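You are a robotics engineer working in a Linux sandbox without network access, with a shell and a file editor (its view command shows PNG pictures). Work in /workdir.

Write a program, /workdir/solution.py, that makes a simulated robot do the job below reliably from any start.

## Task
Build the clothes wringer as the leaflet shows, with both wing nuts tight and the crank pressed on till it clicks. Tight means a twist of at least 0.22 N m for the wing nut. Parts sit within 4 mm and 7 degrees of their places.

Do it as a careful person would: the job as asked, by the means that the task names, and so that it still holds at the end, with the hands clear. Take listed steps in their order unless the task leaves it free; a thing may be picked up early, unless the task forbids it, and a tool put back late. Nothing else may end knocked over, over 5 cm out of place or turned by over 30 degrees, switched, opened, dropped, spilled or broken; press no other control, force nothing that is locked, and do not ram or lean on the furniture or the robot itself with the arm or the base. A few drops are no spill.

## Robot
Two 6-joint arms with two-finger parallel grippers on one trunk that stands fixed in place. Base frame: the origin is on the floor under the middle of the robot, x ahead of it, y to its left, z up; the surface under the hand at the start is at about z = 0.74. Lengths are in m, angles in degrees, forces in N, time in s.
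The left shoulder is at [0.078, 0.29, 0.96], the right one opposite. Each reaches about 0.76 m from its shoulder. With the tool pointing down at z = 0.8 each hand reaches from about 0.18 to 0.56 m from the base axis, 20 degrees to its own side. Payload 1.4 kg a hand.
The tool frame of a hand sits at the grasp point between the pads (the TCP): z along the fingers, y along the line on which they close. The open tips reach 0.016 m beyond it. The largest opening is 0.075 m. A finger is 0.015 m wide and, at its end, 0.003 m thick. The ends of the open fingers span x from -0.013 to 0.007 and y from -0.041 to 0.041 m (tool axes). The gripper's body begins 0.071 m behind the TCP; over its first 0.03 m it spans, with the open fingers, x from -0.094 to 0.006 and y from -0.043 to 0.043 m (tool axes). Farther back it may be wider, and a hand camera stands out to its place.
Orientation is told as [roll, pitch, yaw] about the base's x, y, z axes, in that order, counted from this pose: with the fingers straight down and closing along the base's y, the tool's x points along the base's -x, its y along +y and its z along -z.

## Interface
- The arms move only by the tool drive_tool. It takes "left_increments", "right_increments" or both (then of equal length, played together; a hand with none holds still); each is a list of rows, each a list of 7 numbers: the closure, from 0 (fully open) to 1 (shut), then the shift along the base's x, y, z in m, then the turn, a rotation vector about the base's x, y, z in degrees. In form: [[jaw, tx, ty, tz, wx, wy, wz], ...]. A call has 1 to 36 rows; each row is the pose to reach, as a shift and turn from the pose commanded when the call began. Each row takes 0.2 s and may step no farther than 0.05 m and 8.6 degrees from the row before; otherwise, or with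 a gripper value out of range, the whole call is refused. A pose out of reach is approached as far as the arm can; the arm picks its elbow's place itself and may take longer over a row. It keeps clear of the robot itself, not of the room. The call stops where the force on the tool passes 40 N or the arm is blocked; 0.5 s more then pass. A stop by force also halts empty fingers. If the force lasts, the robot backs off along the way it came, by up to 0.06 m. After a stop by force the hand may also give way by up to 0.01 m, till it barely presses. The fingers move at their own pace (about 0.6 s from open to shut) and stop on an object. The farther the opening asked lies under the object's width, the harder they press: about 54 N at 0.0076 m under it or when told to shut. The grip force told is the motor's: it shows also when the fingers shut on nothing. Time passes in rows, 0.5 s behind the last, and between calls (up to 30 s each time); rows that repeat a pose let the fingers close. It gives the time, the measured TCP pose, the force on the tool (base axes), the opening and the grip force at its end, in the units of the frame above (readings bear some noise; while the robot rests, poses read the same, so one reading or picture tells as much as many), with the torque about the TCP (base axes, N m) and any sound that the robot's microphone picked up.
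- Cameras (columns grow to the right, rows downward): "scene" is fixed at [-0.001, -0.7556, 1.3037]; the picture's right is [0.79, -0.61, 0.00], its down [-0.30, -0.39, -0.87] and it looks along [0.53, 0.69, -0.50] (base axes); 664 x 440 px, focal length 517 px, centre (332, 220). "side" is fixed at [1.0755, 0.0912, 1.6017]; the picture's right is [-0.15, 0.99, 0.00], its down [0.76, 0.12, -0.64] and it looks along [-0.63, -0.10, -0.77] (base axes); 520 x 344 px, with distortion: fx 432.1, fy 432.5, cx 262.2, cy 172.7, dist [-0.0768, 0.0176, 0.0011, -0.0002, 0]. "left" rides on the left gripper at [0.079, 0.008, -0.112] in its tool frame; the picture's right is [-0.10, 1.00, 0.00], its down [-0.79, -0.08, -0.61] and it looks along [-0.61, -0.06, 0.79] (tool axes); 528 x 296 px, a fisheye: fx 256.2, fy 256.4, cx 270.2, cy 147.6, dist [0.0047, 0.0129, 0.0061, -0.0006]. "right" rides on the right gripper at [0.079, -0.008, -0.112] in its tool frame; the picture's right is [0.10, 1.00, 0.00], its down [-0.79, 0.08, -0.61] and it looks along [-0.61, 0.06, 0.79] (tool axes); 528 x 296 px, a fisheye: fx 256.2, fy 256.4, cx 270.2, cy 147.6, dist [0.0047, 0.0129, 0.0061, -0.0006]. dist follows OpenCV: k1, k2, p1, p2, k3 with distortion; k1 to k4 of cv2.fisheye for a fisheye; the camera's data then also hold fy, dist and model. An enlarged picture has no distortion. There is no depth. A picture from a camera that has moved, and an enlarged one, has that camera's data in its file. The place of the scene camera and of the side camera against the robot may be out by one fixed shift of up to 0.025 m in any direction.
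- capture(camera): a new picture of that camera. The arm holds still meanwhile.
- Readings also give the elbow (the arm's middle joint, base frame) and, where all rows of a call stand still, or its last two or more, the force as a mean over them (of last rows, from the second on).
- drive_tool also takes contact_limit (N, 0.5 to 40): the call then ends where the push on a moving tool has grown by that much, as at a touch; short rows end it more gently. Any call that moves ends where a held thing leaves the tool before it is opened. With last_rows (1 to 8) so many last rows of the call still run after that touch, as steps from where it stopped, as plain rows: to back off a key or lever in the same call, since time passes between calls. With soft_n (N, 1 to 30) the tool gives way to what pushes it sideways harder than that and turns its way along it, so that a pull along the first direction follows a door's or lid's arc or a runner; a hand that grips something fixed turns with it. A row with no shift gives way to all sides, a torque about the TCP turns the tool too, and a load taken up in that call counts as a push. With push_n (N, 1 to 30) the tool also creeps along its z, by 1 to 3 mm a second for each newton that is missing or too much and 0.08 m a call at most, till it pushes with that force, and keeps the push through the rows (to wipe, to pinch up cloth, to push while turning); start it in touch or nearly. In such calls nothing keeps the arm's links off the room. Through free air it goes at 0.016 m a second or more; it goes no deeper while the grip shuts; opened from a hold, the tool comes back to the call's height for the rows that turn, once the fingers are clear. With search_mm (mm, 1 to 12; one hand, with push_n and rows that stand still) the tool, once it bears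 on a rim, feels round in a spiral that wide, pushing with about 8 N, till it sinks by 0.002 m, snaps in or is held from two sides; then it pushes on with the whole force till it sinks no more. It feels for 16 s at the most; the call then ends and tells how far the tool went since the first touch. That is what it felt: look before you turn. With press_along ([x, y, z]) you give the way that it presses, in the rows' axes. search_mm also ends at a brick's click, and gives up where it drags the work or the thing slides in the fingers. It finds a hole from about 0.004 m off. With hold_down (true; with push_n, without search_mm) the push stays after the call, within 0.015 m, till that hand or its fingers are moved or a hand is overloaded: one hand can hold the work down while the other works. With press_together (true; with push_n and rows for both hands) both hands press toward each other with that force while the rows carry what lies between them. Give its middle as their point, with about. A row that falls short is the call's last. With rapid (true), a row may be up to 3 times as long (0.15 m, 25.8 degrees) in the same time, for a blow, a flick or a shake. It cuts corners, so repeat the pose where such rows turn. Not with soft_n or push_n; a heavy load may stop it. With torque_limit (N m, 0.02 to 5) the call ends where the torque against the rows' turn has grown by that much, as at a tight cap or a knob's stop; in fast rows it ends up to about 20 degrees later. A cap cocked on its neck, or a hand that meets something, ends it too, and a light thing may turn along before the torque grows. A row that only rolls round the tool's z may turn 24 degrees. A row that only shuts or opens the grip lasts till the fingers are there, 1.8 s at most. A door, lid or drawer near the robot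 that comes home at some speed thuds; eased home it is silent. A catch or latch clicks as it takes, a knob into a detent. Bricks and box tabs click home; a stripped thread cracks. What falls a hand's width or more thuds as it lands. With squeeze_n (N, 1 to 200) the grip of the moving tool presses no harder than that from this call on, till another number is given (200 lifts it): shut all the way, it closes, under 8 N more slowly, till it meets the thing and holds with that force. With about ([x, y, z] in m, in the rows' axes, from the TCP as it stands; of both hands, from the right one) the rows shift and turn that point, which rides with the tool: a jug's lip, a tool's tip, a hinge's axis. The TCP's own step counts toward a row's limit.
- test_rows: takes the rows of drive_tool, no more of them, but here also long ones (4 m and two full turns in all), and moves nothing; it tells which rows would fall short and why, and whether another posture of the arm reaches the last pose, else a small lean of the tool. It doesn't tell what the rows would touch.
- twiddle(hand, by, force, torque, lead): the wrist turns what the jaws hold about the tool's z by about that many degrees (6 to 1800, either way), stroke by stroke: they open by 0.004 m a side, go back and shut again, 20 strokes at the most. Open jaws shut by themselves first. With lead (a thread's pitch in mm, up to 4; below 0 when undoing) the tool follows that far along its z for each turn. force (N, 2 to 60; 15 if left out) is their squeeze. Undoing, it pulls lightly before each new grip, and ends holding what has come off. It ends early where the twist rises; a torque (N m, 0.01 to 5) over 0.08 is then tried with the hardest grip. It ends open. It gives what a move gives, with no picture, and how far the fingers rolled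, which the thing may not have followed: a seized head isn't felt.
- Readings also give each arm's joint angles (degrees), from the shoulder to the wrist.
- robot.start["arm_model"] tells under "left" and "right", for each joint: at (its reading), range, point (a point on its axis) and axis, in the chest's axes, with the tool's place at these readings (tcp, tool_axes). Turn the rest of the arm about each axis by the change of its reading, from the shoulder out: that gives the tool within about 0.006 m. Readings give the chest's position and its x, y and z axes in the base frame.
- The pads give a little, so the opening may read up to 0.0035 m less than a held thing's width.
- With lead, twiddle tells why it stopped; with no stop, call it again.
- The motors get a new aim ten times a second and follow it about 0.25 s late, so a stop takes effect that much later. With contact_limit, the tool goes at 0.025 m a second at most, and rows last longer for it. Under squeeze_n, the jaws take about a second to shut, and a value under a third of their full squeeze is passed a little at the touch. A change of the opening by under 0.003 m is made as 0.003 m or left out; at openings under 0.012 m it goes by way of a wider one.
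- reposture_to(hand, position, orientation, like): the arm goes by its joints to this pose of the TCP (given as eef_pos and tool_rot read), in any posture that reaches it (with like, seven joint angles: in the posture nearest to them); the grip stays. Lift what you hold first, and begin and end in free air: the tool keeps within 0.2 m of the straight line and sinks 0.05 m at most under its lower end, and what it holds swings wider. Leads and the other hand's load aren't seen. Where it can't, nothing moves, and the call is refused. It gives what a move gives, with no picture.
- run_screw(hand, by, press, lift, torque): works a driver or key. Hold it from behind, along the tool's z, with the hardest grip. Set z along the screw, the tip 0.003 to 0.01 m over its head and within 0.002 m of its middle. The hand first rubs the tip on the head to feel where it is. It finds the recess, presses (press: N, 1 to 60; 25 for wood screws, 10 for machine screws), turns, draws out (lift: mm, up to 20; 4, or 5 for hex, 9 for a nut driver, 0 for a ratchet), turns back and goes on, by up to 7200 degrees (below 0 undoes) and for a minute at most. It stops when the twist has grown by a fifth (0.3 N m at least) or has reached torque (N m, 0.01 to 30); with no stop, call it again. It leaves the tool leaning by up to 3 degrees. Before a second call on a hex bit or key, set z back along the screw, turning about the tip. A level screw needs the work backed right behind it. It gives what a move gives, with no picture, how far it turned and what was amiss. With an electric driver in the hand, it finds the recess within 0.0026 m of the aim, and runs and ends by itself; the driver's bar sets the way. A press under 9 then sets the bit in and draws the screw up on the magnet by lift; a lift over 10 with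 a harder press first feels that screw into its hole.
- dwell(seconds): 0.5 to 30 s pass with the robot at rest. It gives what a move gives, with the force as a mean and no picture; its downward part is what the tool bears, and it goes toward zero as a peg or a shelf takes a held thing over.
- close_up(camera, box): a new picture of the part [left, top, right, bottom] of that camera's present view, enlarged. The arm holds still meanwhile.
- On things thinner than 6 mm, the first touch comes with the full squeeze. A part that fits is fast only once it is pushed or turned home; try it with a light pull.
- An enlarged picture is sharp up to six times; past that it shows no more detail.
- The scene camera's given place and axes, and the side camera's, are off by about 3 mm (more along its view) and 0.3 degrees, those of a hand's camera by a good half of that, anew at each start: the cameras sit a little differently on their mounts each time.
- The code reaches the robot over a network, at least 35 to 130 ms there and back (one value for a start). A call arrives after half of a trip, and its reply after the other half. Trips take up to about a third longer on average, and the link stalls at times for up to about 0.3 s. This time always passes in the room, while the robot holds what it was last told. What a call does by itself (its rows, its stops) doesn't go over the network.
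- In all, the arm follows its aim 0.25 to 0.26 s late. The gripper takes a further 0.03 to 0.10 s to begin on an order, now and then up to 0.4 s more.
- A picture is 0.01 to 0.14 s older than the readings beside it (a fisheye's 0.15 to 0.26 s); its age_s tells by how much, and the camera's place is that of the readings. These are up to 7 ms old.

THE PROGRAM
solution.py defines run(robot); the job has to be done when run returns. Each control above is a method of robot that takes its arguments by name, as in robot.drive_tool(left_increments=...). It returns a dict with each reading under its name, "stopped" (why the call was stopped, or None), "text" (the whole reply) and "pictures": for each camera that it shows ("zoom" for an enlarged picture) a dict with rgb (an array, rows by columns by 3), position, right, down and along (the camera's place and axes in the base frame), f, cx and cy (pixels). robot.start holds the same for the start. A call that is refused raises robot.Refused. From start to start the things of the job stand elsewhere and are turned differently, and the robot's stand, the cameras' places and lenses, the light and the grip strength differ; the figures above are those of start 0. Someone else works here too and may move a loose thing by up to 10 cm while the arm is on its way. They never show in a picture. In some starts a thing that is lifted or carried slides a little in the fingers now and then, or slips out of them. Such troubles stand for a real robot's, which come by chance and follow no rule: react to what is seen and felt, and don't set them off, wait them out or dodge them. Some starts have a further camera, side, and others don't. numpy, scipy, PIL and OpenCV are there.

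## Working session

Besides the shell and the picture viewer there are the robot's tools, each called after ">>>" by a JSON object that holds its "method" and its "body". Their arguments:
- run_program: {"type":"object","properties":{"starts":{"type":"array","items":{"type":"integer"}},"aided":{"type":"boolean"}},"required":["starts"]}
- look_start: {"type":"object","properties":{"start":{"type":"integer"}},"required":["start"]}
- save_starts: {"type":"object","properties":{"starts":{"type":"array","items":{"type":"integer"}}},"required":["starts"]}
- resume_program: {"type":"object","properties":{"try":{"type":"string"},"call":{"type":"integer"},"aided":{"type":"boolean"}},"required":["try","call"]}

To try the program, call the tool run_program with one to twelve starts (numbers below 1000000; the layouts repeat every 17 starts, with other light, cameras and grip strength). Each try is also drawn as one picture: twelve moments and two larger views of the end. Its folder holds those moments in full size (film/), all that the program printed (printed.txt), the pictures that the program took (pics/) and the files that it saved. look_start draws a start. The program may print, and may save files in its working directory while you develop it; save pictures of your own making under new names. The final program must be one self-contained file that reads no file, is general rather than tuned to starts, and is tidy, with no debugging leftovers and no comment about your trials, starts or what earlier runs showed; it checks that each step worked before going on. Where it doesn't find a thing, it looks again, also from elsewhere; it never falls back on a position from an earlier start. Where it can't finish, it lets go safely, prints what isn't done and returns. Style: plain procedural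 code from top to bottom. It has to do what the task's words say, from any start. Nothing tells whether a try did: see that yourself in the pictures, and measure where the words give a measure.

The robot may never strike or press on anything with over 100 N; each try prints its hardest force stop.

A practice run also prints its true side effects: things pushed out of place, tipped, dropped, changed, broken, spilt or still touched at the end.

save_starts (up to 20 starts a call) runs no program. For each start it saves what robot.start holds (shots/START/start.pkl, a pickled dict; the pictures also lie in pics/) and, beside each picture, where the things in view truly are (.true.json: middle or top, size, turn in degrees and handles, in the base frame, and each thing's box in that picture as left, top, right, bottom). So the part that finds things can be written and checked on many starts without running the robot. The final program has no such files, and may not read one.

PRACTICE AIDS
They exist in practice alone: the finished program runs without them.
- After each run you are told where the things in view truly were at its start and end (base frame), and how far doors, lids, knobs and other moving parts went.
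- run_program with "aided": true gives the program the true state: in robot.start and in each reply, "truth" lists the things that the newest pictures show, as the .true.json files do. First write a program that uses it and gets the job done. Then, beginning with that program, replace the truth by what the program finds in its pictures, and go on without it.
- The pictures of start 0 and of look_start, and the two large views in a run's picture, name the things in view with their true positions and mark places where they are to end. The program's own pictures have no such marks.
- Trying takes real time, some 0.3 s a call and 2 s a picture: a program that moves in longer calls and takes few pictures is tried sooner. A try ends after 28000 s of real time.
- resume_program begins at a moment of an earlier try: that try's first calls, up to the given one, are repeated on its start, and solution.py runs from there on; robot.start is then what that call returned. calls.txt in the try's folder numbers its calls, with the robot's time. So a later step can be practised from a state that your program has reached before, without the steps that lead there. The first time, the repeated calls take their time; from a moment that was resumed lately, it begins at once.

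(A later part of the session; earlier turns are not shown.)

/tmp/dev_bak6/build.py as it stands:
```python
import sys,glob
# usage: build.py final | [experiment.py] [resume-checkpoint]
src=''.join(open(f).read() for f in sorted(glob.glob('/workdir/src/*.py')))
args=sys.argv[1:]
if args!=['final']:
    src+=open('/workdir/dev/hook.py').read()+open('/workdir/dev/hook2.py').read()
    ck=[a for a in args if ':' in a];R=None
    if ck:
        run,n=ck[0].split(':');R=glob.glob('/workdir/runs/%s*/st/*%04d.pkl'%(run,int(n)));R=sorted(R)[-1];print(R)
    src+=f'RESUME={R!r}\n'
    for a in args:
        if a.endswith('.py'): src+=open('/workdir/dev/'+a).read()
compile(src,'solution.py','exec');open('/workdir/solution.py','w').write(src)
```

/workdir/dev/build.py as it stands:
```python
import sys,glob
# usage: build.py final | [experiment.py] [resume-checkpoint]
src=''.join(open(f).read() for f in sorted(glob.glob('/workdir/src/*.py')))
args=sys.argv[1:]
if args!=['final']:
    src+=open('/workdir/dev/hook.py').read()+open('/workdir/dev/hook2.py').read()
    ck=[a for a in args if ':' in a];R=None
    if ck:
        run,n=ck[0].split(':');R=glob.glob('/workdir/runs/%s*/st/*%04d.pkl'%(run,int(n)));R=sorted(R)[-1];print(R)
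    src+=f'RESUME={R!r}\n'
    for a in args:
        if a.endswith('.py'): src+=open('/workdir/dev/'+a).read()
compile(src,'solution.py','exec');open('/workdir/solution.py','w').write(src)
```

```bash
cd /workdir; cat src/70_survey.py src/75_grips.py
```

```text
def frame_in(view, yaws):
    """The best pose and score of the frame in a view of the whole table."""
    places = candidates(view, 'frame', turned([UPRIGHT], *yaws), cell.table, (0.25, -0.36), (0.85, 0.36))
    fits = [refine([view], [(FRAME, place)], apply(place, FRAME.centre), spread_of(0.015, (0.3, 0.3, 4)), (6, 4, 3))
            for place in places]
    return max(((fit.motion @ place, fit.score) for fit, place in zip(fits, places)), key=lambda entry: entry[1])


def in_frame(*point):
    return apply(cell.frame.pose, point)


def sight_frame(arm, bearing, leans=(50, 60, 40)):
    """Measures the frame, and with it the arm, from a good way off."""
    middle = in_frame(0, 0.04 * arm.side, 0.09)
    bearings = 180 - arm.side * (bearing + np.array([0, -15, 15, -30]))
    return look_from(arm, middle, 0.36, directions(leans, bearings)) and observe(snap(arm, middle, 0.17), cell.frame, 25)


def find_frame():
    """Finds the frame roughly with a fixed camera, then exactly with both hands' cameras."""
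    cell.frame = make_thing('frame', np.eye(4))
    cameras = [name for name in ('scene', 'side') if name in cell.robot.start['pictures']]
    for camera, yaws in [('scene', (-18, 19, 6))] + [(name, (-90, 90, 6)) for name in cameras]:
        height, width = cell.robot.start['pictures'][camera]['rgb'].shape[:2]
        view = make_view(cell.robot.close_up(camera=camera, box=[0, 0, width, height])['pictures']['zoom'])
        place, score = frame_in(view, yaws)
        if score > 0.5:
            put_frame(place, 0.025)
            cell.things = [cell.frame]
        for arm in cell.arms:
            park(arm)
        if score > 0.5 and all([calibrate(arm) for arm in cell.arms]):
            cell.fixtures.append((LEAFLET, cell.frame.pose))
            return
    raise RuntimeError('the frame was not found')


def regain_frame():
    """Measures the frame from afar, and finds it anew if it has been moved."""
    for arm in sorted(cell.arms, key=lambda arm: len(held_by(arm))):
        for bearing in (30, 0):
            if look_from(arm, in_frame(0, 0, 0.09), 0.42, directions((45, 55, 35), 180 - arm.side * (bearing + np.array([0, -15, 15])))):
                view = snap(arm, in_frame(0, 0, 0.09), 0.24)
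                if observe(view, cell.frame, 7):
                    return
                place, score = frame_in(view, (yaw_of(cell.frame.pose) - 24, yaw_of(cell.frame.pose) + 25, 6))
                believed = cell.frame.pose
                put_frame(place, 6 * MM)
                if observe(view, cell.frame, 8):
                    return
                cell.frame.pose = believed
        park(arm)
    raise RuntimeError('the frame was not found again')


def put_frame(place, doubt):
    cell.frame.pose = pose((*place[:2, 3], cell.table), rot(Z, yaw_of(place)))
    set_doubt(FRAME_ERRORS, spread_of((doubt, doubt, doubt / 8), (0.05, 0.05, 1)))


def yaw_of(place):
    return np.degrees(np.arctan2(place[1, 0], place[0, 0]))


def calibrate(arm):
    set_jaws(arm, OPENING)
    find_fingers(arm)
    seen = sum(sight_frame(arm, bearing) for bearing in (50, 5))
    park(arm)
    return seen > 0


def views_of(arm, point, distance, radius, leans, bearing):
    """A list with one view of a point from above, or an empty one if the camera can't get there."""
    if not look_from(arm, point, distance, directions(leans, 180 - arm.side * (bearing + np.array([0, -20, 20, -45, 45, 80])))):
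        return []
    view = snap(arm, point, radius)
    observe(view, cell.frame, 8)
    return [view]


def survey():
    """Finds the loose parts, which are laid out beside the frame and before it."""
    beside, before = [], []
    for arm in cell.arms:
        beside.append(views_of(arm, in_frame(-0.08, 0.31 * arm.side, 0.02), 0.47, 0.25, (35, 45, 25), 10)
                      + views_of(arm, in_frame(-0.17, 0.29 * arm.side, 0.02), 0.34, 0.17, (20, 30, 10), -10))
        before += views_of(arm, in_frame(-0.17, 0.12 * arm.side, 0.02), 0.3, 0.115, (20, 30, 10), 30)
        before += views_of(arm, in_frame(-0.17, 0, 0.02), 0.3, 0.115, (30, 20, 40), 50)
        park(arm)
    for view in sum(beside, before):
        update_view(view)
    find_large_parts([(in_frame(-0.165, 0, 0), before)], ['parts board'], 0.06)
    for board in cell.things[1:]:
        board.pose = resting(board.kind, rot(Z, yaw_of(board.pose)), middle_of(board), cell.table)
    find_large_parts([(in_frame(-0.07, 0.32 * arm.side, 0), views) for arm, views in zip(cell.arms, beside)], LARGE_PARTS, 0.17)
    find_small_parts(before, SMALL_PARTS)
    for kind in SMALL_PARTS + LARGE_PARTS:
        search(kind)


def forget_gone(views):
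    """Forgets the loose parts that the views should show but don't."""
    for thing in held_by(None):
        if thing.kind in SMALL_PARTS + LARGE_PARTS:
            others = bodies_of(other for other in cell.things if other is not thing)
            middle = apply(thing.pose, thing.model.centre)
            showing = [view for view in views if in_picture(view, project(view, middle), 60)
                       and view.f * thing.model.size / np.linalg.norm(middle - view.pose[:3, 3]) > 28
                       and not screened(others + view.screens, view.pose[:3, 3], middle[None])[0]]
            if len(showing) > 1 and not any(weigh([view], thing.kind, thing.pose, others, False).sightings for view in showing):
                forget(thing)


def forget(thing):
    cell.lost[thing.kind].append(middle_of(thing))
    cell.things = [other for other in cell.things if other is not thing]
    cell.subject = None


def search(kind):
    """Looks for a lacking kind of part over all the table in reach, from where it was last seen outward."""
    distance, radius, step = (0.3, 0.125, 0.15) if kind in SMALL_PARTS else (0.42, 0.23, 0.27)
    near = np.r_[[in_frame(-0.17, 0, 0), *cell.lost[kind]][-1][:2], cell.table + 0.02]
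    spots = block(np.arange(0.19 + step / 2, 0.72, step), np.arange(-0.54, 0.6, step), near[2:])
    for spot in [near, *spots[np.argsort(np.linalg.norm(spots - near, axis=1))]]:
        if not lacking(kind):
            break
        arm = min(cell.arms, key=lambda arm: np.linalg.norm(arm.foot - spot) + len(held_by(arm)))
        park(other_arm(arm))
        views = views_of(arm, spot, distance, radius, (20, 30, 10, 45), -10) + views_of(arm, spot, distance, radius, (35, 45, 25), 50)
        forget_gone(views)
        if kind in SMALL_PARTS:
            for toppled in (False, True):
                find_small_parts(views, SMALL_PARTS, toppled)
        else:
            find_large_parts([(spot, views)], LARGE_PARTS, 0.17, True)


# ---------------------------------------------------------------- choosing grips
# A grip is the tool's pose in the part's frame. Grips and the postures that they ask for are given
# costs, which grow as reach, room or hold get scarce and are infinite where these are lacking.

PAD_SPOT, TIP_SPOT, FINGERTIPS = np.array([(-1, 0, 7), (1.5, 0, 11.5), (3, 0, 16)]) * MM
PAD = np.array([(x, 0, z) for z in np.arange(15, -10, -2) for x in np.arange(5.5, 0.9 * (z - 16), -2)]) * MM
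SLACK = 3 * MM
STROKE = 80
NUT_TILTS = [shifted(turn(X, tilt), 5.4 * MM * Z) for tilt in (30, -30)]


def pinches(kind):
    """The ways to pinch a part, in mm: the closing axis, the width, the points between the pads and a cost."""
    spokes = [rot(Y, angle) @ X for angle in range(0, 180, 15)]
    if 'bearing' in kind:
        height = {'bottom bearing': 20, 'tall bearing': 45, 'pinned bearing': 18}[kind]
        levels = [level for level in (3, 8, 14, 22, 31, 37, 42) if level <= height] + [height - 2] * (height < 25)
        return [(Y, 27, block((-11, -4, 4, 11), (0,), levels), 0), (X, 37.8, block((0,), (-11.6, 11.6), levels[::2]), 2)]
    if 'roller' in kind:
        return [(spoke, 44, block((0,), (-20, 0, 20), (0,)) + out * np.cross(spoke, Y), 0) for spoke in spokes for out in (-4, 4)]
    if kind == 'spring':
        return [(rot(X, 90) @ spoke, 16.6, block((0,), (0,), (4, 10, 20.6, 26.6)), 0) for spoke in spokes]
    if kind in PLANKS:
        width, thickness = (56, 12) if kind == 'bridge' else (46, 10)
        inward, middle = width / 2 - 13, (thickness / 2,)
        return [(X, width, block((0,), (-132, -120, -90, -60, -30, 0, 30, 60, 90, 120, 132), (thickness - 3,)), 0),
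                (Z, thickness, block((-inward, inward), (-80, -40, 0, 40, 80), middle), 0),
                (Z, thickness, block((-17, -13, 13, 17), (-131, -125, 125, 131), middle), 0)]
    if kind == 'wing nut':
        return [(X, 35.5, block((0,), (0,), (10.5, 13, 16)), 1.5), (Y, 4, block((-13.5, 13.5), (0,), (15, 18)), 0),
                (Y, 15.6, block((0,), (0,), (6, 9)), 0.5), (Z, 11, block((-1, 1), (-5.5, 5.5), (5.5,)), 0)]
    if kind == 'crank':
        return ([(spoke, 21.2, block((0,), (-28, -40), (-54.5,)), spoke[0] ** 2) for spoke in spokes]
                + [(spoke, 21.4, block((0,), (4, 9), (0,)), 0) for spoke in spokes[::2]]
                + [(Y, 5.7, block((0,), (-2.8,), (-22, -30)), 0), (X, 21, block((0,), (-2.8,), (-18, -30)), 0)])
    return [(X, 0.8, block((-49.6, 49.6), (-60, -40, -20, 0, 20, 40, 60), (13, 16)), 0)]


@cache
def grips_of(kind):
    """All grips on a kind of part, with their widths and costs.

    For the hand's camera to make a part out, the fingers shouldn't hide a nut, nor should a plank lie right before the lens.
    """
    model, eye = MODELS[kind], cell.arms[0].mount[:3, 3] * (1, 0, 1)
    solid = make_model([corners / MM for corners in model.pieces], 1.2 if kind == 'wing nut' else 9)
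    rows = []
    for axis, width, points, cost in pinches(kind):
        first = unit(np.cross(axis, Y if abs(axis[1]) < 0.5 and kind != 'spring' else Z))
        rotations = [rot(axis, angle) @ np.column_stack([np.cross(side * axis, first), side * axis, first])
                     for side in (1, -1) for angle in range(0, 360, 10)]
        spots = [PAD_SPOT] + (kind in ('wing nut', 'spring')) * [TIP_SPOT]
        poses = np.array([pose(point * MM - rotation @ spot, rotation) for spot in spots for point in points for rotation in rotations])
        touch = np.minimum(*(distances(solid, apply(poses, PAD + side * (width / 2 - 0.4) * MM * Y), MM) < 0.3 * MM
                             for side in (1, -1)))
        area = 4 * touch.sum(1) + 1e-9
        middle = apply(inverse(poses), model.centre[None])[:, 0] - 4 * touch @ PAD / area[:, None]
        costs = cost + 50 / area + (np.linalg.norm(middle, axis=1) / (0.02 if 'roller' in kind else 0.08)) ** 2
        if kind == 'wing nut':
            points = apply(inverse(poses), model.points[::20]).reshape(-1, 3)
            unseen = screened(gripper(width * MM)[:2], eye, points).reshape(len(poses), -1)
            costs += 12 * (unseen.mean(1) - 0.3).clip(0)
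        if kind in PLANKS:
            costs += 5 * (distances(model, apply(poses, [eye])[:, 0], 0.03) < 0.025)
        free = clearance(gripper(width * MM + 2 * SLACK), poses, [(solid, np.eye(4))], SLACK) > SLACK - MM
        free &= clearance(gripper(width * MM + 3 * MM)[:2], poses, [(solid, np.eye(4))], SLACK) > 1.3 * MM
        rows += [(place, width * MM, cost) for place, cost, good in zip(poses, costs, free & (area > 25)) if good]
    return SimpleNamespace(**dict(zip(('poses', 'widths', 'costs'), map(np.array, zip(*rows)))))


def some_of(grips, index):
    return SimpleNamespace(poses=grips.poses[index], widths=grips.widths[index], costs=grips.costs[index])


def grip_on(thing):
    """The present grip on a held part, as a set of one."""
    return SimpleNamespace(poses=inverse(thing.pose)[None], widths=np.array([thing.width]), costs=np.zeros(1))


def symmetries(kind):
    """The motions that leave a part the same as far as its use goes."""
    if kind in ('crank', 'grey roller'):
        ends = [np.eye(4)]
    else:
        ends = [np.eye(4), turn(X if kind == 'spring' else Z, 180)]
    if 'roller' in kind or kind == 'spring':
        spins = [turn(Z if kind == 'spring' else Y, angle) for angle in range(0, 360, 15)]
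    elif kind == 'wing nut':
        spins = [turn(Z, angle) for angle in range(0, 180, 10)]
    else:
        spins = [np.eye(4), turn(X, 180)] if kind == 'tall bearing' else [np.eye(4)]
    middle = pose(MODELS[kind].centre * Z * (kind != 'crank'))
    return np.array([middle @ end @ spin @ inverse(middle) for end in ends for spin in spins])


def reach_costs(arm, tools, motions=()):
    """What it costs the arm to reach the tool poses, and these after each of the motions."""
    room = np.min([leeway(postures_for(arm, motion @ tools)) for motion in [np.eye(4), *motions]], axis=0)
    return np.where(room > 2, 8 / (room.clip(2) + 1), np.inf)


def room_costs(tools, widths, obstacles, floor):
    """What the gripper's nearness to the obstacles and the floor costs, with its jaws a little wider than the widths."""
    _, some, back = np.unique(np.column_stack([np.round(tools.reshape(-1, 16), 4) + 0.0, widths]), axis=0,
                              return_index=True, return_inverse=True)
    tools, widths, room = tools[some], widths[some], np.zeros(len(some))
    for width in np.unique(widths):
        index = np.flatnonzero(widths == width)
        parts = gripper(width + 2 * SLACK)
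        room[index] = np.minimum(2 * (height_of(parts[:2], tools[index]) - floor) + MM,
                                 (height_of(parts[2:], tools[index]) - cell.table - BOARD) / 2)
        for movers, share, least in ((parts[:2], 1, 0), (parts[2:], 0.5, 4 * MM), (gripper(width)[:2], 1, 0)):
            index = index[room[index] > 0]
            room[index] = np.minimum(room[index], share * (clearance(movers, tools[index], obstacles, 8 * MM / share + least) - least))
    return np.where(room > 0, 6 * MM / (room.clip(0) + MM), np.inf)[back.ravel()]


def costs_at(arm, grips, places, obstacles, floor, motions=(), extra=0.0):
    """The costs of the grips (rows) on a part at each of the places (columns).

    Without motions to make there, the hand comes along its own axis and leaves upward. Poses that were tried in vain cost more.
    """
    tools = (places[None] @ grips.poses[:, None]).reshape(-1, 4, 4)
    costs = reach_costs(arm, tools, motions or (pose(-0.045 * tools[:, :3, 2]), pose(0.04 * Z)))
    costs += (extra + np.zeros((len(grips.poses), len(places)))).ravel()
    index = np.flatnonzero(costs < np.inf)
    costs[index] += room_costs(tools[index], np.repeat(grips.widths, len(places))[index], obstacles, floor)
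    index = np.flatnonzero(costs < costs.min(initial=np.inf) + 12)
    links = link_poses(arm, postures_for(arm, tools[index]))
    room = np.minimum(clearance([(WRIST, np.eye(4))], links[4], obstacles), room_over_stand(links) - MM)
    costs[index] += np.interp(room, (0, 2 * MM, 0.012), (1e6, 3, 0))
    costs[costs > 1e3] = np.inf
    for tried in arm.tried:
        costs[index] += 2 * (np.linalg.norm((tools[index] - tried)[:, :3] * (1, 1, 1, 15), axis=(1, 2)) < 0.6)
    return costs.reshape(len(grips.poses), len(places))


def obstacles_for(thing):
    return bodies_of(other for other in cell.things if other is not thing and other.holder not in cell.arms) + cell.fixtures


def floor_under(model, place):
    return np.clip(apply(place, model.corners)[:, 2].min(), cell.table, cell.table + BOARD)


def pick_costs(arm, thing, grips):
    """The robot's platform shouldn't hide the part from the hand's camera.

    A nut that rests on one wing would flip over if it were squeezed by its wings' ends.
    """
    place = place_of(thing)
    flips = (thing.kind == 'wing nut' and abs(place[2, 0]) > 0.18) & (grips.widths > 0.03)
    eyes = apply(place @ grips.poses, [arm.mount[:3, 3] - 0.03 * Z])[:, 0]
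    costs = np.where(flips, np.inf, grips.costs) + 5 * hidden(STAND, apply(place, thing.model.centre) - 0.015 * X, eyes)
    return costs + costs_at(arm, grips, place[None], obstacles_for(thing), floor_under(thing.model, place))[:, 0]


def seat_costs(arm, thing, grips, seat):
    """For each grip, the least cost of bringing the part to its seat, its pose there and the height at which to let go.

    A nut's cost is the highest along its first stroke.
    """
    options = [(seat.place @ lean @ symmetry, cost, height) for lean, cost, height in seat.releases for symmetry in symmetries(thing.kind)]
    goals, extras, heights = map(np.array, zip(*options))
    costs = np.full((len(grips.poses), len(options)), np.inf)
    way = cell.frame.pose[:3, :3] @ seat.way
    for height in np.unique(heights):
        columns = np.flatnonzero(heights == height)
        rows = np.flatnonzero(costs.min(1) > extras[columns].min() + 2)
        costs[np.ix_(rows, columns)] = costs_at(
            arm, some_of(grips, rows), shifted(cell.frame.pose @ goals[columns], -height * way), obstacles_for(thing),
            cell.table, [pose(-way * (seat.mouth + 0.015 - height))], extras[columns])
    if thing.kind == 'wing nut':
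        costs = np.max([np.roll(costs, angle // 10, axis=1) for angle in range(0, STROKE + 1, 10)], axis=0)
    return costs.min(1), goals[costs.argmin(1)], heights[costs.argmin(1)]


def likely(costs, count):
    """The indices of up to so many of the cheaper entries, varied but with the very cheapest."""
    order = np.argsort(costs)
    order = order[costs[order] < min(costs.min() + 3, 1e3)]
    return order[np.unique((np.linspace(0, 1, count) ** 1.5 * (len(order) - 1)).astype(int))] if len(order) else order


def stages(thing):
    """The poses in which a small part can be set down with most room: on the parts board, a nut also where large parts lay."""
    grid = block((-33, -15, 5, 30), range(-135, 140, 15), (0,)) * MM
    spots = [apply(other.home, y * Y) for other in held_by(cell.frame) for y in (-0.06, 0.06)
             if thing.kind == 'wing nut' and other.kind in ('drip pan', 'cream roller')]
    count = 4 + len(spots)
    spots += [spot for other in cell.things if other.kind == 'parts board' for spot in apply(other.pose, grid)]
    if thing.kind not in SMALL_PARTS or not spots:
        return np.zeros((0, 4, 4))
    spots, places = np.array(spots) * (1, 1, 0) + (cell.table + 0.018) * Z, []
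    room = np.min([distances(model, apply(inverse(place), spots), 0.05) for model, place in parts_known(but=thing)], axis=0)
    for _ in range(count):
        spot = spots[room.argmax()]
        places += [resting(thing.kind, rest, spot, cell.table + BOARD) for rest in turned([UPRIGHT], 0, 360, 30) if room.max() > 0.028]
        room[np.linalg.norm(spots - spot, axis=1) < 0.08] = 0
    return np.array(places).reshape(-1, 4, 4)


def near_limit():
    """How near to the robot a part may be handled: no nearer than the parts are laid out, for there the table ends."""
    return cell.frame.pose[0, 3] - 0.24


def meeting_places(thing):
    """The poses in free air in which a part can go from one hand to the other."""
    rolls = range(0, 360, 45) if thing.kind == 'crank' or thing.kind in SMALL_PARTS else (0, 45, -45)
    places = np.array([pose(point, rotation) @ pose(-thing.model.centre)
                       for point in block(max(0.3, near_limit()) + np.array([0, 0.08]), (-0.1, 0, 0.1), (cell.table + 0.15, cell.table + 0.27))
                       for rotation in turned([rot(Y, roll) for roll in rolls], 0, 360, 30)])
    return places[clearance([(thing.model, np.eye(4))], places, obstacles_for(thing), 0.04) > 0.035]


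def onward_costs(thing, seat):
    """For each arm, what each grip on the part costs from when it is taken until the part is in its seat.

    An arm that can't reach the seat of a large part may still hold the part while the other takes a better grip.
    """
    grips = grips_of(thing.kind)
    onward = {arm.name: grips.costs + seat_costs(arm, thing, grips, seat)[0] for arm in cell.arms}
    for arm in cell.arms:
        if thing.kind in LARGE_PARTS and onward[arm.name].min() == np.inf:
            index = likely(grips.costs, 40)
            onward[arm.name][index] = grips.costs[index] + ways_by_hand(arm, thing, some_of(grips, index), onward)[0]
    return onward


def ways_by_stage(arm, thing, grips, onward):
    """For each grip, the least cost of setting the part down and taking it anew, and where to do so.

    A nut may be let go tilted, for it falls onto its foot.
    """
    places, obstacles, floor = stages(thing), obstacles_for(thing), cell.table + BOARD
    after = np.full(len(places), np.inf)
    for taker in cell.arms if len(places) else ():
        index = likely(onward[taker.name], 150)
        costs = costs_at(taker, some_of(grips_of(thing.kind), index), places, obstacles, floor)
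        after = np.vstack([after, costs + onward[taker.name][index, None]]).min(0)
    if not (after < np.inf).any():
        return np.full(len(grips.poses), np.inf), None
    if thing.kind == 'wing nut':
        places = np.vstack([places] + [places @ tilt for tilt in NUT_TILTS])
        after = np.r_[after, after + 1, after + 1]
    costs = costs_at(arm, grips, places, obstacles, floor, extra=after + 2.5)
    return costs.min(1), places[costs.argmin(1)]


def ways_by_hand(arm, thing, grips, onward):
    """For each grip, the least cost of passing the part to the other hand, where to do so and that hand's grip."""
    taker, places, obstacles = other_arm(arm), meeting_places(thing), obstacles_for(thing)
    index = likely(onward[taker.name], 60)
    if not len(index):
        return np.full(len(grips.poses), np.inf), None, None
    takes = some_of(grips_of(thing.kind), index)
    given = costs_at(arm, grips, places, obstacles, cell.table + 0.02, extra=5 * (places[:, 2, 3] - cell.table))
    taken = costs_at(taker, takes, places, obstacles, cell.table + 0.02) + onward[taker.name][index, None]
    costs, choices = [], []
    for grip, width, give in zip(grips.poses, grips.widths, given):
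        giver = [(model, grip @ pose(-back * Z) @ offset) for model, offset in gripper(width + 0.012) for back in (0, 0.035)]
        room = np.min([clearance(gripper(takes.widths.max() + 0.016), takes.poses @ pose(-back * Z), giver, 0.03)
                       for back in (0, 0.025, 0.05)], axis=0)
        total = give + taken + np.where(room > 5 * MM, 0.03 / room.clip(MM), np.inf)[:, None]
        for _ in range(8):
            j, k = np.unravel_index(total.argmin(), total.shape)
            if total[j, k] == np.inf or arms_pass(arm, places[k] @ grip, places[k] @ takes.poses[j]):
                break
            total[np.linalg.norm(takes.poses[:, :3, :3] - takes.poses[j, :3, :3], axis=(1, 2)) < 0.5, k] = np.inf
        else:
            total[j, k] = np.inf
        costs.append(total[j, k] + (1 if thing.kind in LARGE_PARTS else 5))
        choices.append((j, k))
    return np.array(costs), places[[k for _, k in choices]], [some_of(takes, [j]) for j, _ in choices]


def arms_pass(arm, tool, other_tool):
    """Whether the wrists and forearms stay clear while the other hand comes along its axis to its pose."""
    ours = arm_bodies(arm, tool, 0.03)
    for back in (0, 0.05):
        theirs = arm_bodies(other_arm(arm), other_tool @ pose(-back * Z), 0.03)
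        if min(clearance(a[4:], np.eye(4)[None], b, 0.03)[0] for a, b in ((ours, theirs), (theirs, ours))) < 0.023:
            return False
    return True


def choose_pick(things, seat):
    """The arm, the part and the grip with which the seat is filled at the least cost."""
    options = []
    for thing in things:
        grips, onward = grips_of(thing.kind), onward_costs(thing, seat)
        for arm in cell.arms:
            picks = pick_costs(arm, thing, grips)
            total = picks + onward[arm.name] - grips.costs
            index = likely(picks, 150)
            if len(index) and total.min() > picks.min() + 6:
                total[index] = np.minimum(total[index], picks[index] + ways_by_stage(arm, thing, some_of(grips, index), onward)[0])
            index = likely(picks, 30)
            if len(index) and total.min() > picks.min() + (5 if thing.kind in LARGE_PARTS else 14):
                total[index] = np.minimum(total[index], picks[index] + ways_by_hand(arm, thing, some_of(grips, index), onward)[0])
            total = np.minimum(total, picks + 100)
            options.append((total.min(), thing, arm, total.argmin()))
    cost, thing, arm, index = min(options, key=lambda option: option[0])
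    if cost == np.inf:
        if thing.model.size < 0.1 and times_lost(thing.kind, middle_of(thing)):
            nudge(thing)
        lose(thing, 'is out of reach where it seems to lie')
    return arm, thing, some_of(grips, [index])
```

```bash
cd /workdir; cat src/80_seats.py src/88_nuts.py src/89_crank.py
```

```text
# ---------------------------------------------------------------- where the parts belong, in the frame's axes

def make_seat(kind, point, mouth, heights, cost=0.0, way=-Z, sites=((0, 0, 0),), aim=(1.2, 0.5)):
    """A part's place, given in mm. Coming along the way, the part meets its guides at the mouth's distance from there.

    It may be let go at the heights, each mm of which has a cost; a release is (lean, cost, height). The sites are the points of the part that
    have to be brought within the aim, across and along the rollers.
    """
    releases = [(np.eye(4), cost * height, height * MM) for height in heights]
    place = pose(np.array(point) * MM)
    return SimpleNamespace(kind=kind, place=place, goal=place.copy(), mouth=mouth * MM, way=way, releases=releases, aside=np.zeros(3),
                           sites=np.array(sites) * MM, aim=np.array(aim) * MM, part=None, done=False, troubles=0, eyes=[])


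def pan_seat():
    seat = make_seat('drip pan', (0, 0, 12.5), 5, (1,), sites=((-50, 95, 0), (-50, -95, 0), (50, 0, 0)), aim=(1.8, 1.8))
    seat.releases += [(about(pose(-0.05 * X), turn(Y, -lean)), lean / 10, MM) for lean in (10, 20, 30)]
    return seat


def board_seat(x):
    seat = make_seat('feed board', (x, 0, 97), 14.5, (1, 4, 7, 9), 0.2, sites=((0, 126, 0), (0, -126, 0)), aim=(1, 1))
    seat.releases += [(turn(Y, side * lean), cost, height * MM) for side in (1, -1)
                      for lean, height, cost in ((6, 4, 2.5), (6, 7, 3.5), (6, 9, 5), (12, 7, 7.5), (12, 9, 10))]
    return seat


def leaflet_seats():
    """The seats in the order of the leaflet's steps."""
    ends = (126, -126)
    holes = [(0, y, 0) for y in ends]
    return [
        pan_seat(),
        *(make_seat('bottom bearing', (0, y, 70), 115, range(17, 100, 10), 0.05) for y in ends),
        make_seat('grey roller', (0, 0, 89.2), 108, (1,), sites=holes, aim=(3, 1.5)),
        *(make_seat('tall bearing', (0, y, 90), 95, range(1, 72, 10), 0.05) for y in ends),
        make_seat('cream roller', (0, 0, 134.2), 63, (1,), sites=holes, aim=(3, 1.5)),
        *(make_seat('pinned bearing', (0, y, 135), 50, (12, 18, 24, 30, 36), 0.05) for y in ends),
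        *(make_seat('spring', (0, y, 153), 14, (2, 5, 8, 10), 0.2, aim=(1, 1)) for y in ends),
        make_seat('bridge', (0, 0, 185), 21, (1, 5, 9), 0.2, sites=((-20.7, 126, 0), (20.7, -126, 0)), aim=(0.7, 0.7)),
        *(make_seat('wing nut', (-20.7 * np.sign(y), y, 198), 8, (3.5,), aim=(0.7, 0.7)) for y in ends),
        board_seat(56.5),
        board_seat(-56.5),
        make_seat('crank', (0, -168, 89.2), 23, (6,), way=Y, sites=((0, 18, 0),), aim=(0.8, 0.8)),
    ]


# ---------------------------------------------------------------- turning the wing nuts
# The studs are out of reach for an upright hand, so a nearly level hand swings about them in quarter turns.
# It holds the nut by the wings' ends and along the wings by turns.

PITCH = MM
TIGHT = 0.37
SWING_OPENING = 0.052


def swing_pose(nut, heading):
    """The tool's pose for holding a nut on its stud, for one heading of the hand or many."""
    return pose(place_of(nut)[:3, 3], rot(Z, heading)) @ tool_pose((2 * MM, 0, 14.5 * MM), 70)


def heading_of(arm):
    along = true_pose(arm)[:3, 2]
    return np.degrees(np.arctan2(along[1], along[0]))


def swing_end(arm, nut):
    """The heading at which the strokes end, so that they lie in the middle of the hand's room."""
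    headings = np.arange(-120, 121, 5)
    tools = swing_pose(nut, headings)
    free = reach_costs(arm, tools, [pose(0.03 * Z)]) < 1.5
    free &= clearance(gripper(SWING_OPENING)[2:], tools, surroundings(arm), 0.02) > 0.012
    if free.sum() < 20:
        raise RuntimeError('there is no room to turn the wing nut')
    return max(headings[free].min(), headings[free].mean() - 50)


def swing(arm, nut, heading, **options):
    start = heading_of(arm)
    return work(arm, swing_pose(nut, np.linspace(start, heading, int(abs(heading - start) / 7.2) + 2))[1:], **options)


def look_at_nut(arm, nut, doubt):
    """Measures a nut on its stud, however its wings stand. Tells whether it is there."""
    def evidence(yaw):
        nut.pose = expected @ turn(Z, yaw)
        take_up(nut, doubt, (0.5, 0.5, 10))
        return fit_in(view, nut, cell.doubt).evidence

    view, expected = snap(arm, middle_of(nut), 0.045), nut.pose
    evidence(max(range(-90, 90, 30), key=evidence))
    seen = observe(view, nut, 0)
    observe(view, cell.frame, 6, bold=False)
    return seen


def follow_nut(arm, seat, slide):
    """Measures a nut that is known to be on its stud, while the frame may have slid by so much under the hand."""
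    nut = seat.part
    nut.pose = pose((*seat.place[:2, 3], nut.pose[2, 3]), rot(Z, yaw_of(nut.pose)))
    cell.doubt[FRAME_ERRORS, FRAME_ERRORS] += spread_of((slide, slide, 0), (0, 0, 100 * slide))
    return look_at_nut(arm, nut, np.array([0.2, 0.2, 0.4]) * MM)


def stroke(arm, nut, end):
    """Grips the nut and turns it toward a heading, in small steps once it bears. Tells whether it got tight."""
    set_jaws(arm, 0)
    start, width, bearing = heading_of(arm), arm.width, False
    for _ in range(25):
        if bearing:
            stopped = swing(arm, nut, heading_of(arm) - 5)
        else:
            stopped = swing(arm, nut, end, torque_limit=0.25)
        twist = arm.torque[2] * (not stopped)
        bearing = stopped or twist > 0.15
        if twist > TIGHT or heading_of(arm) < end + 4 or arm.width < width - 1.2 * MM:
            break
    turned_by = heading_of(arm) - start
    nut.pose = shifted(nut.pose @ turn(Z, turned_by), turned_by / 360 * PITCH * Z)
    set_jaws(arm, SWING_OPENING)
    return twist > TIGHT


def tighten(seat):
    def next_heading():
        return end + 15 + (yaw_of(place_of(nut)) + 3 - end - 15) % 90

    nut, arm = seat.part, cell.arms[int(seat.place[1, 3] < 0)]
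    park(other_arm(arm))
    set_jaws(arm, SWING_OPENING)
    end = swing_end(arm, nut)
    travel(arm, shifted(swing_pose(nut, next_heading()), 0.02 * Z))
    follow_nut(arm, seat, MM)
    glide(arm, swing_pose(nut, next_heading()), pace=0.007)
    for _ in range(45):
        seen = follow_nut(arm, seat, MM) or follow_nut(arm, seat, 5 * MM)
        if abs(next_heading() - heading_of(arm)) > 3:
            swing(arm, nut, next_heading())
        if not seen or stroke(arm, nut, end):
            break
        swing(arm, nut, next_heading())
    else:
        seen = False
    tight = seen and nut.pose[2, 3] < seat.place[2, 3] + 2 * MM and follow_nut(arm, seat, 4 * MM)
    let_go(arm, SWING_OPENING)
    cell.doubt += upset(cell.frame) / 4
    if not tight:
        raise RuntimeError('the wing nut is not tight')
    regain_frame()


def start_thread(arm, seat, tool):
    """Gives the held nut its first quarter turn. Tells whether it then withstands a light pull."""
    work(arm, [about(cell.frame.pose @ seat.place, turn(Z, -angle)) @ tool for angle in np.linspace(0, STROKE, 13)[1:]])
    height = arm.reading[2, 3]
    drive(arm, [shifted(arm.command, 0.01 * Z)] * 2, 0.004)
    caught = arm.reading[2, 3] < height + 3 * MM
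    if caught:
        drive(arm, [shifted(arm.command, -0.008 * Z)], 0.004)
    return caught


# ---------------------------------------------------------------- pressing the crank on
# The right hand's shut fingertips push on the crank's hub while the left hand's hold the frame against them.

HUB_BACK = np.array([0, -5.7, -2]) * MM
CHEEK = np.array([0, 134.7, 50]) * MM


def find_shaft(seat):
    """Moves the crank's seat onto the grey roller's axis, which has some play in the frame."""
    arm, roller = cell.arms[1], next(thing for thing in cell.things if thing.kind == 'grey roller')
    park(other_arm(arm))
    roller.pose = pose(89.2 * MM * Z)
    take_up(roller, np.array([1.5, 2.5, 0.7]) * MM, (0.2, 0.01, 0.5))
    tip = in_frame(0, -0.155, 0.09)
    for leans, bearings in (((30, 40, 20), (260, 240, 220)), ((70, 60, 50), (220, 200, 240))):
        if look_from(arm, tip, 0.2, directions(leans, bearings)):
            view = snap(arm, tip, 0.06)
            observe(view, cell.frame, 6)
            observe(view, roller)
    seat.place[[0, 2], 3] = apply(roller.pose, -0.168 * Y)[[0, 2]]
    cell.sounds = ''


def push_pose(arm, point, force):
    """The tool pose, as nearly in line with the force as reach and room allow, with which to push on a point."""
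    tools = np.array([tool_pose(point, tilt, yaw_of(cell.frame.pose) - arm.side * yaw, roll) @ pose(-FINGERTIPS)
                      for tilt in range(40, 91, 5) for yaw in range(30, 101, 5) for roll in range(-180, 180, 15)])
    joints = postures_for(arm, tools)
    room = np.minimum.reduce([leeway(joints), leeway(joints + yielding(arm, joints, point, force)),
                              leeway(postures_for(arm, shifted(tools, -0.03 * unit(force))))])
    merits = 40 * tools[:, :3, 2] @ unit(force) - 30 / room.clip(0.1)
    for index in np.argsort(-merits)[:(room > 3).sum()]:
        if room_along(arm, postures_for(arm, shifted(tools[[index]], -0.015 * unit(force))), 0)[0] > 0.009:
            return tools[index]
    raise RuntimeError(f'the {arm.name} hand has no room to push')


def touch(arm, thing, spot, force, give=0.0):
    """Sets the shut fingertips on a spot of the frame or the subject, ready to push with up to that force.

    They go on by as much as the thing will give without force. Returns the point at which they are aimed.
    """
    def tool(away):
        return pose(apply(place_of(thing), spot) - away * unit(force), rotation) @ pose(-FINGERTIPS)

    set_jaws(arm, 0)
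    rotation = push_pose(arm, apply(place_of(thing), spot), force)[:3, :3]
    travel(arm, tool(0.025))
    for away in (0.012, 0.007, 0.007, 0.007):
        view = snap(arm, apply(place_of(thing), spot), 0.07)
        seen = observe(view, cell.frame, 6)
        if not (seen if thing is cell.frame else observe(view, thing)):
            raise RuntimeError(f'the {thing.kind} is not seen before the fingertips')
        if gap(true_pose(arm), tool(0.007))[0] < 2 * MM:
            break
        settle(arm, tool(away), unit(force), 0.006)
    work(arm, [tool(0), tool(-give)], 0.004)
    return apply(tool(-give), FINGERTIPS)


def push(arm, point, force):
    """Pushes on a point with the fingertips, and leads them back if they wander. Tells whether they may push on."""
    stray = np.cross(unit(force), np.cross(apply(true_pose(arm), FINGERTIPS) - point, unit(force)))
    if np.linalg.norm(stray) > 0.012:
        return False
    arm.thrusts = [(FINGERTIPS, force)]
    stopped = drive(arm, [shifted(arm.command, stray.clip(-2 * MM, 2 * MM) - stray)] * 3, 0.008)
    return not stopped and np.linalg.norm(arm.force) < 33


def clicked():
    return 'snap' in cell.sounds or 'click' in cell.sounds


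def press_crank(seat):
    left, right = cell.arms
    way = cell.frame.pose[:3, 1]
    if not clicked():
        cheek = touch(left, cell.frame, CHEEK, -16 * way)
        take_up(seat.part, 1.5 * MM, 3)
        hub = touch(right, seat.part, HUB_BACK, 30 * way, max(level_of(seat.part, seat) - 2 * MM, 0))
        for arm, point, force in [(left, cheek, -6), (left, cheek, -12)] + [(right, hub, force) for force in range(3, 34, 3)]:
            if not push(arm, point, force * way) or clicked():
                break
        for arm in (right, left):
            relax(arm)
            glide(arm, shifted(true_pose(arm), 0.03 * arm.side * way), pace=0.008)
    if not clicked():
        raise RuntimeError('the crank did not click')
```

```bash
cd /workdir; cp -r src dev/src_056; python3 dev/build.py; du -sh /workdir
```

```text
2.7G	/workdir
```

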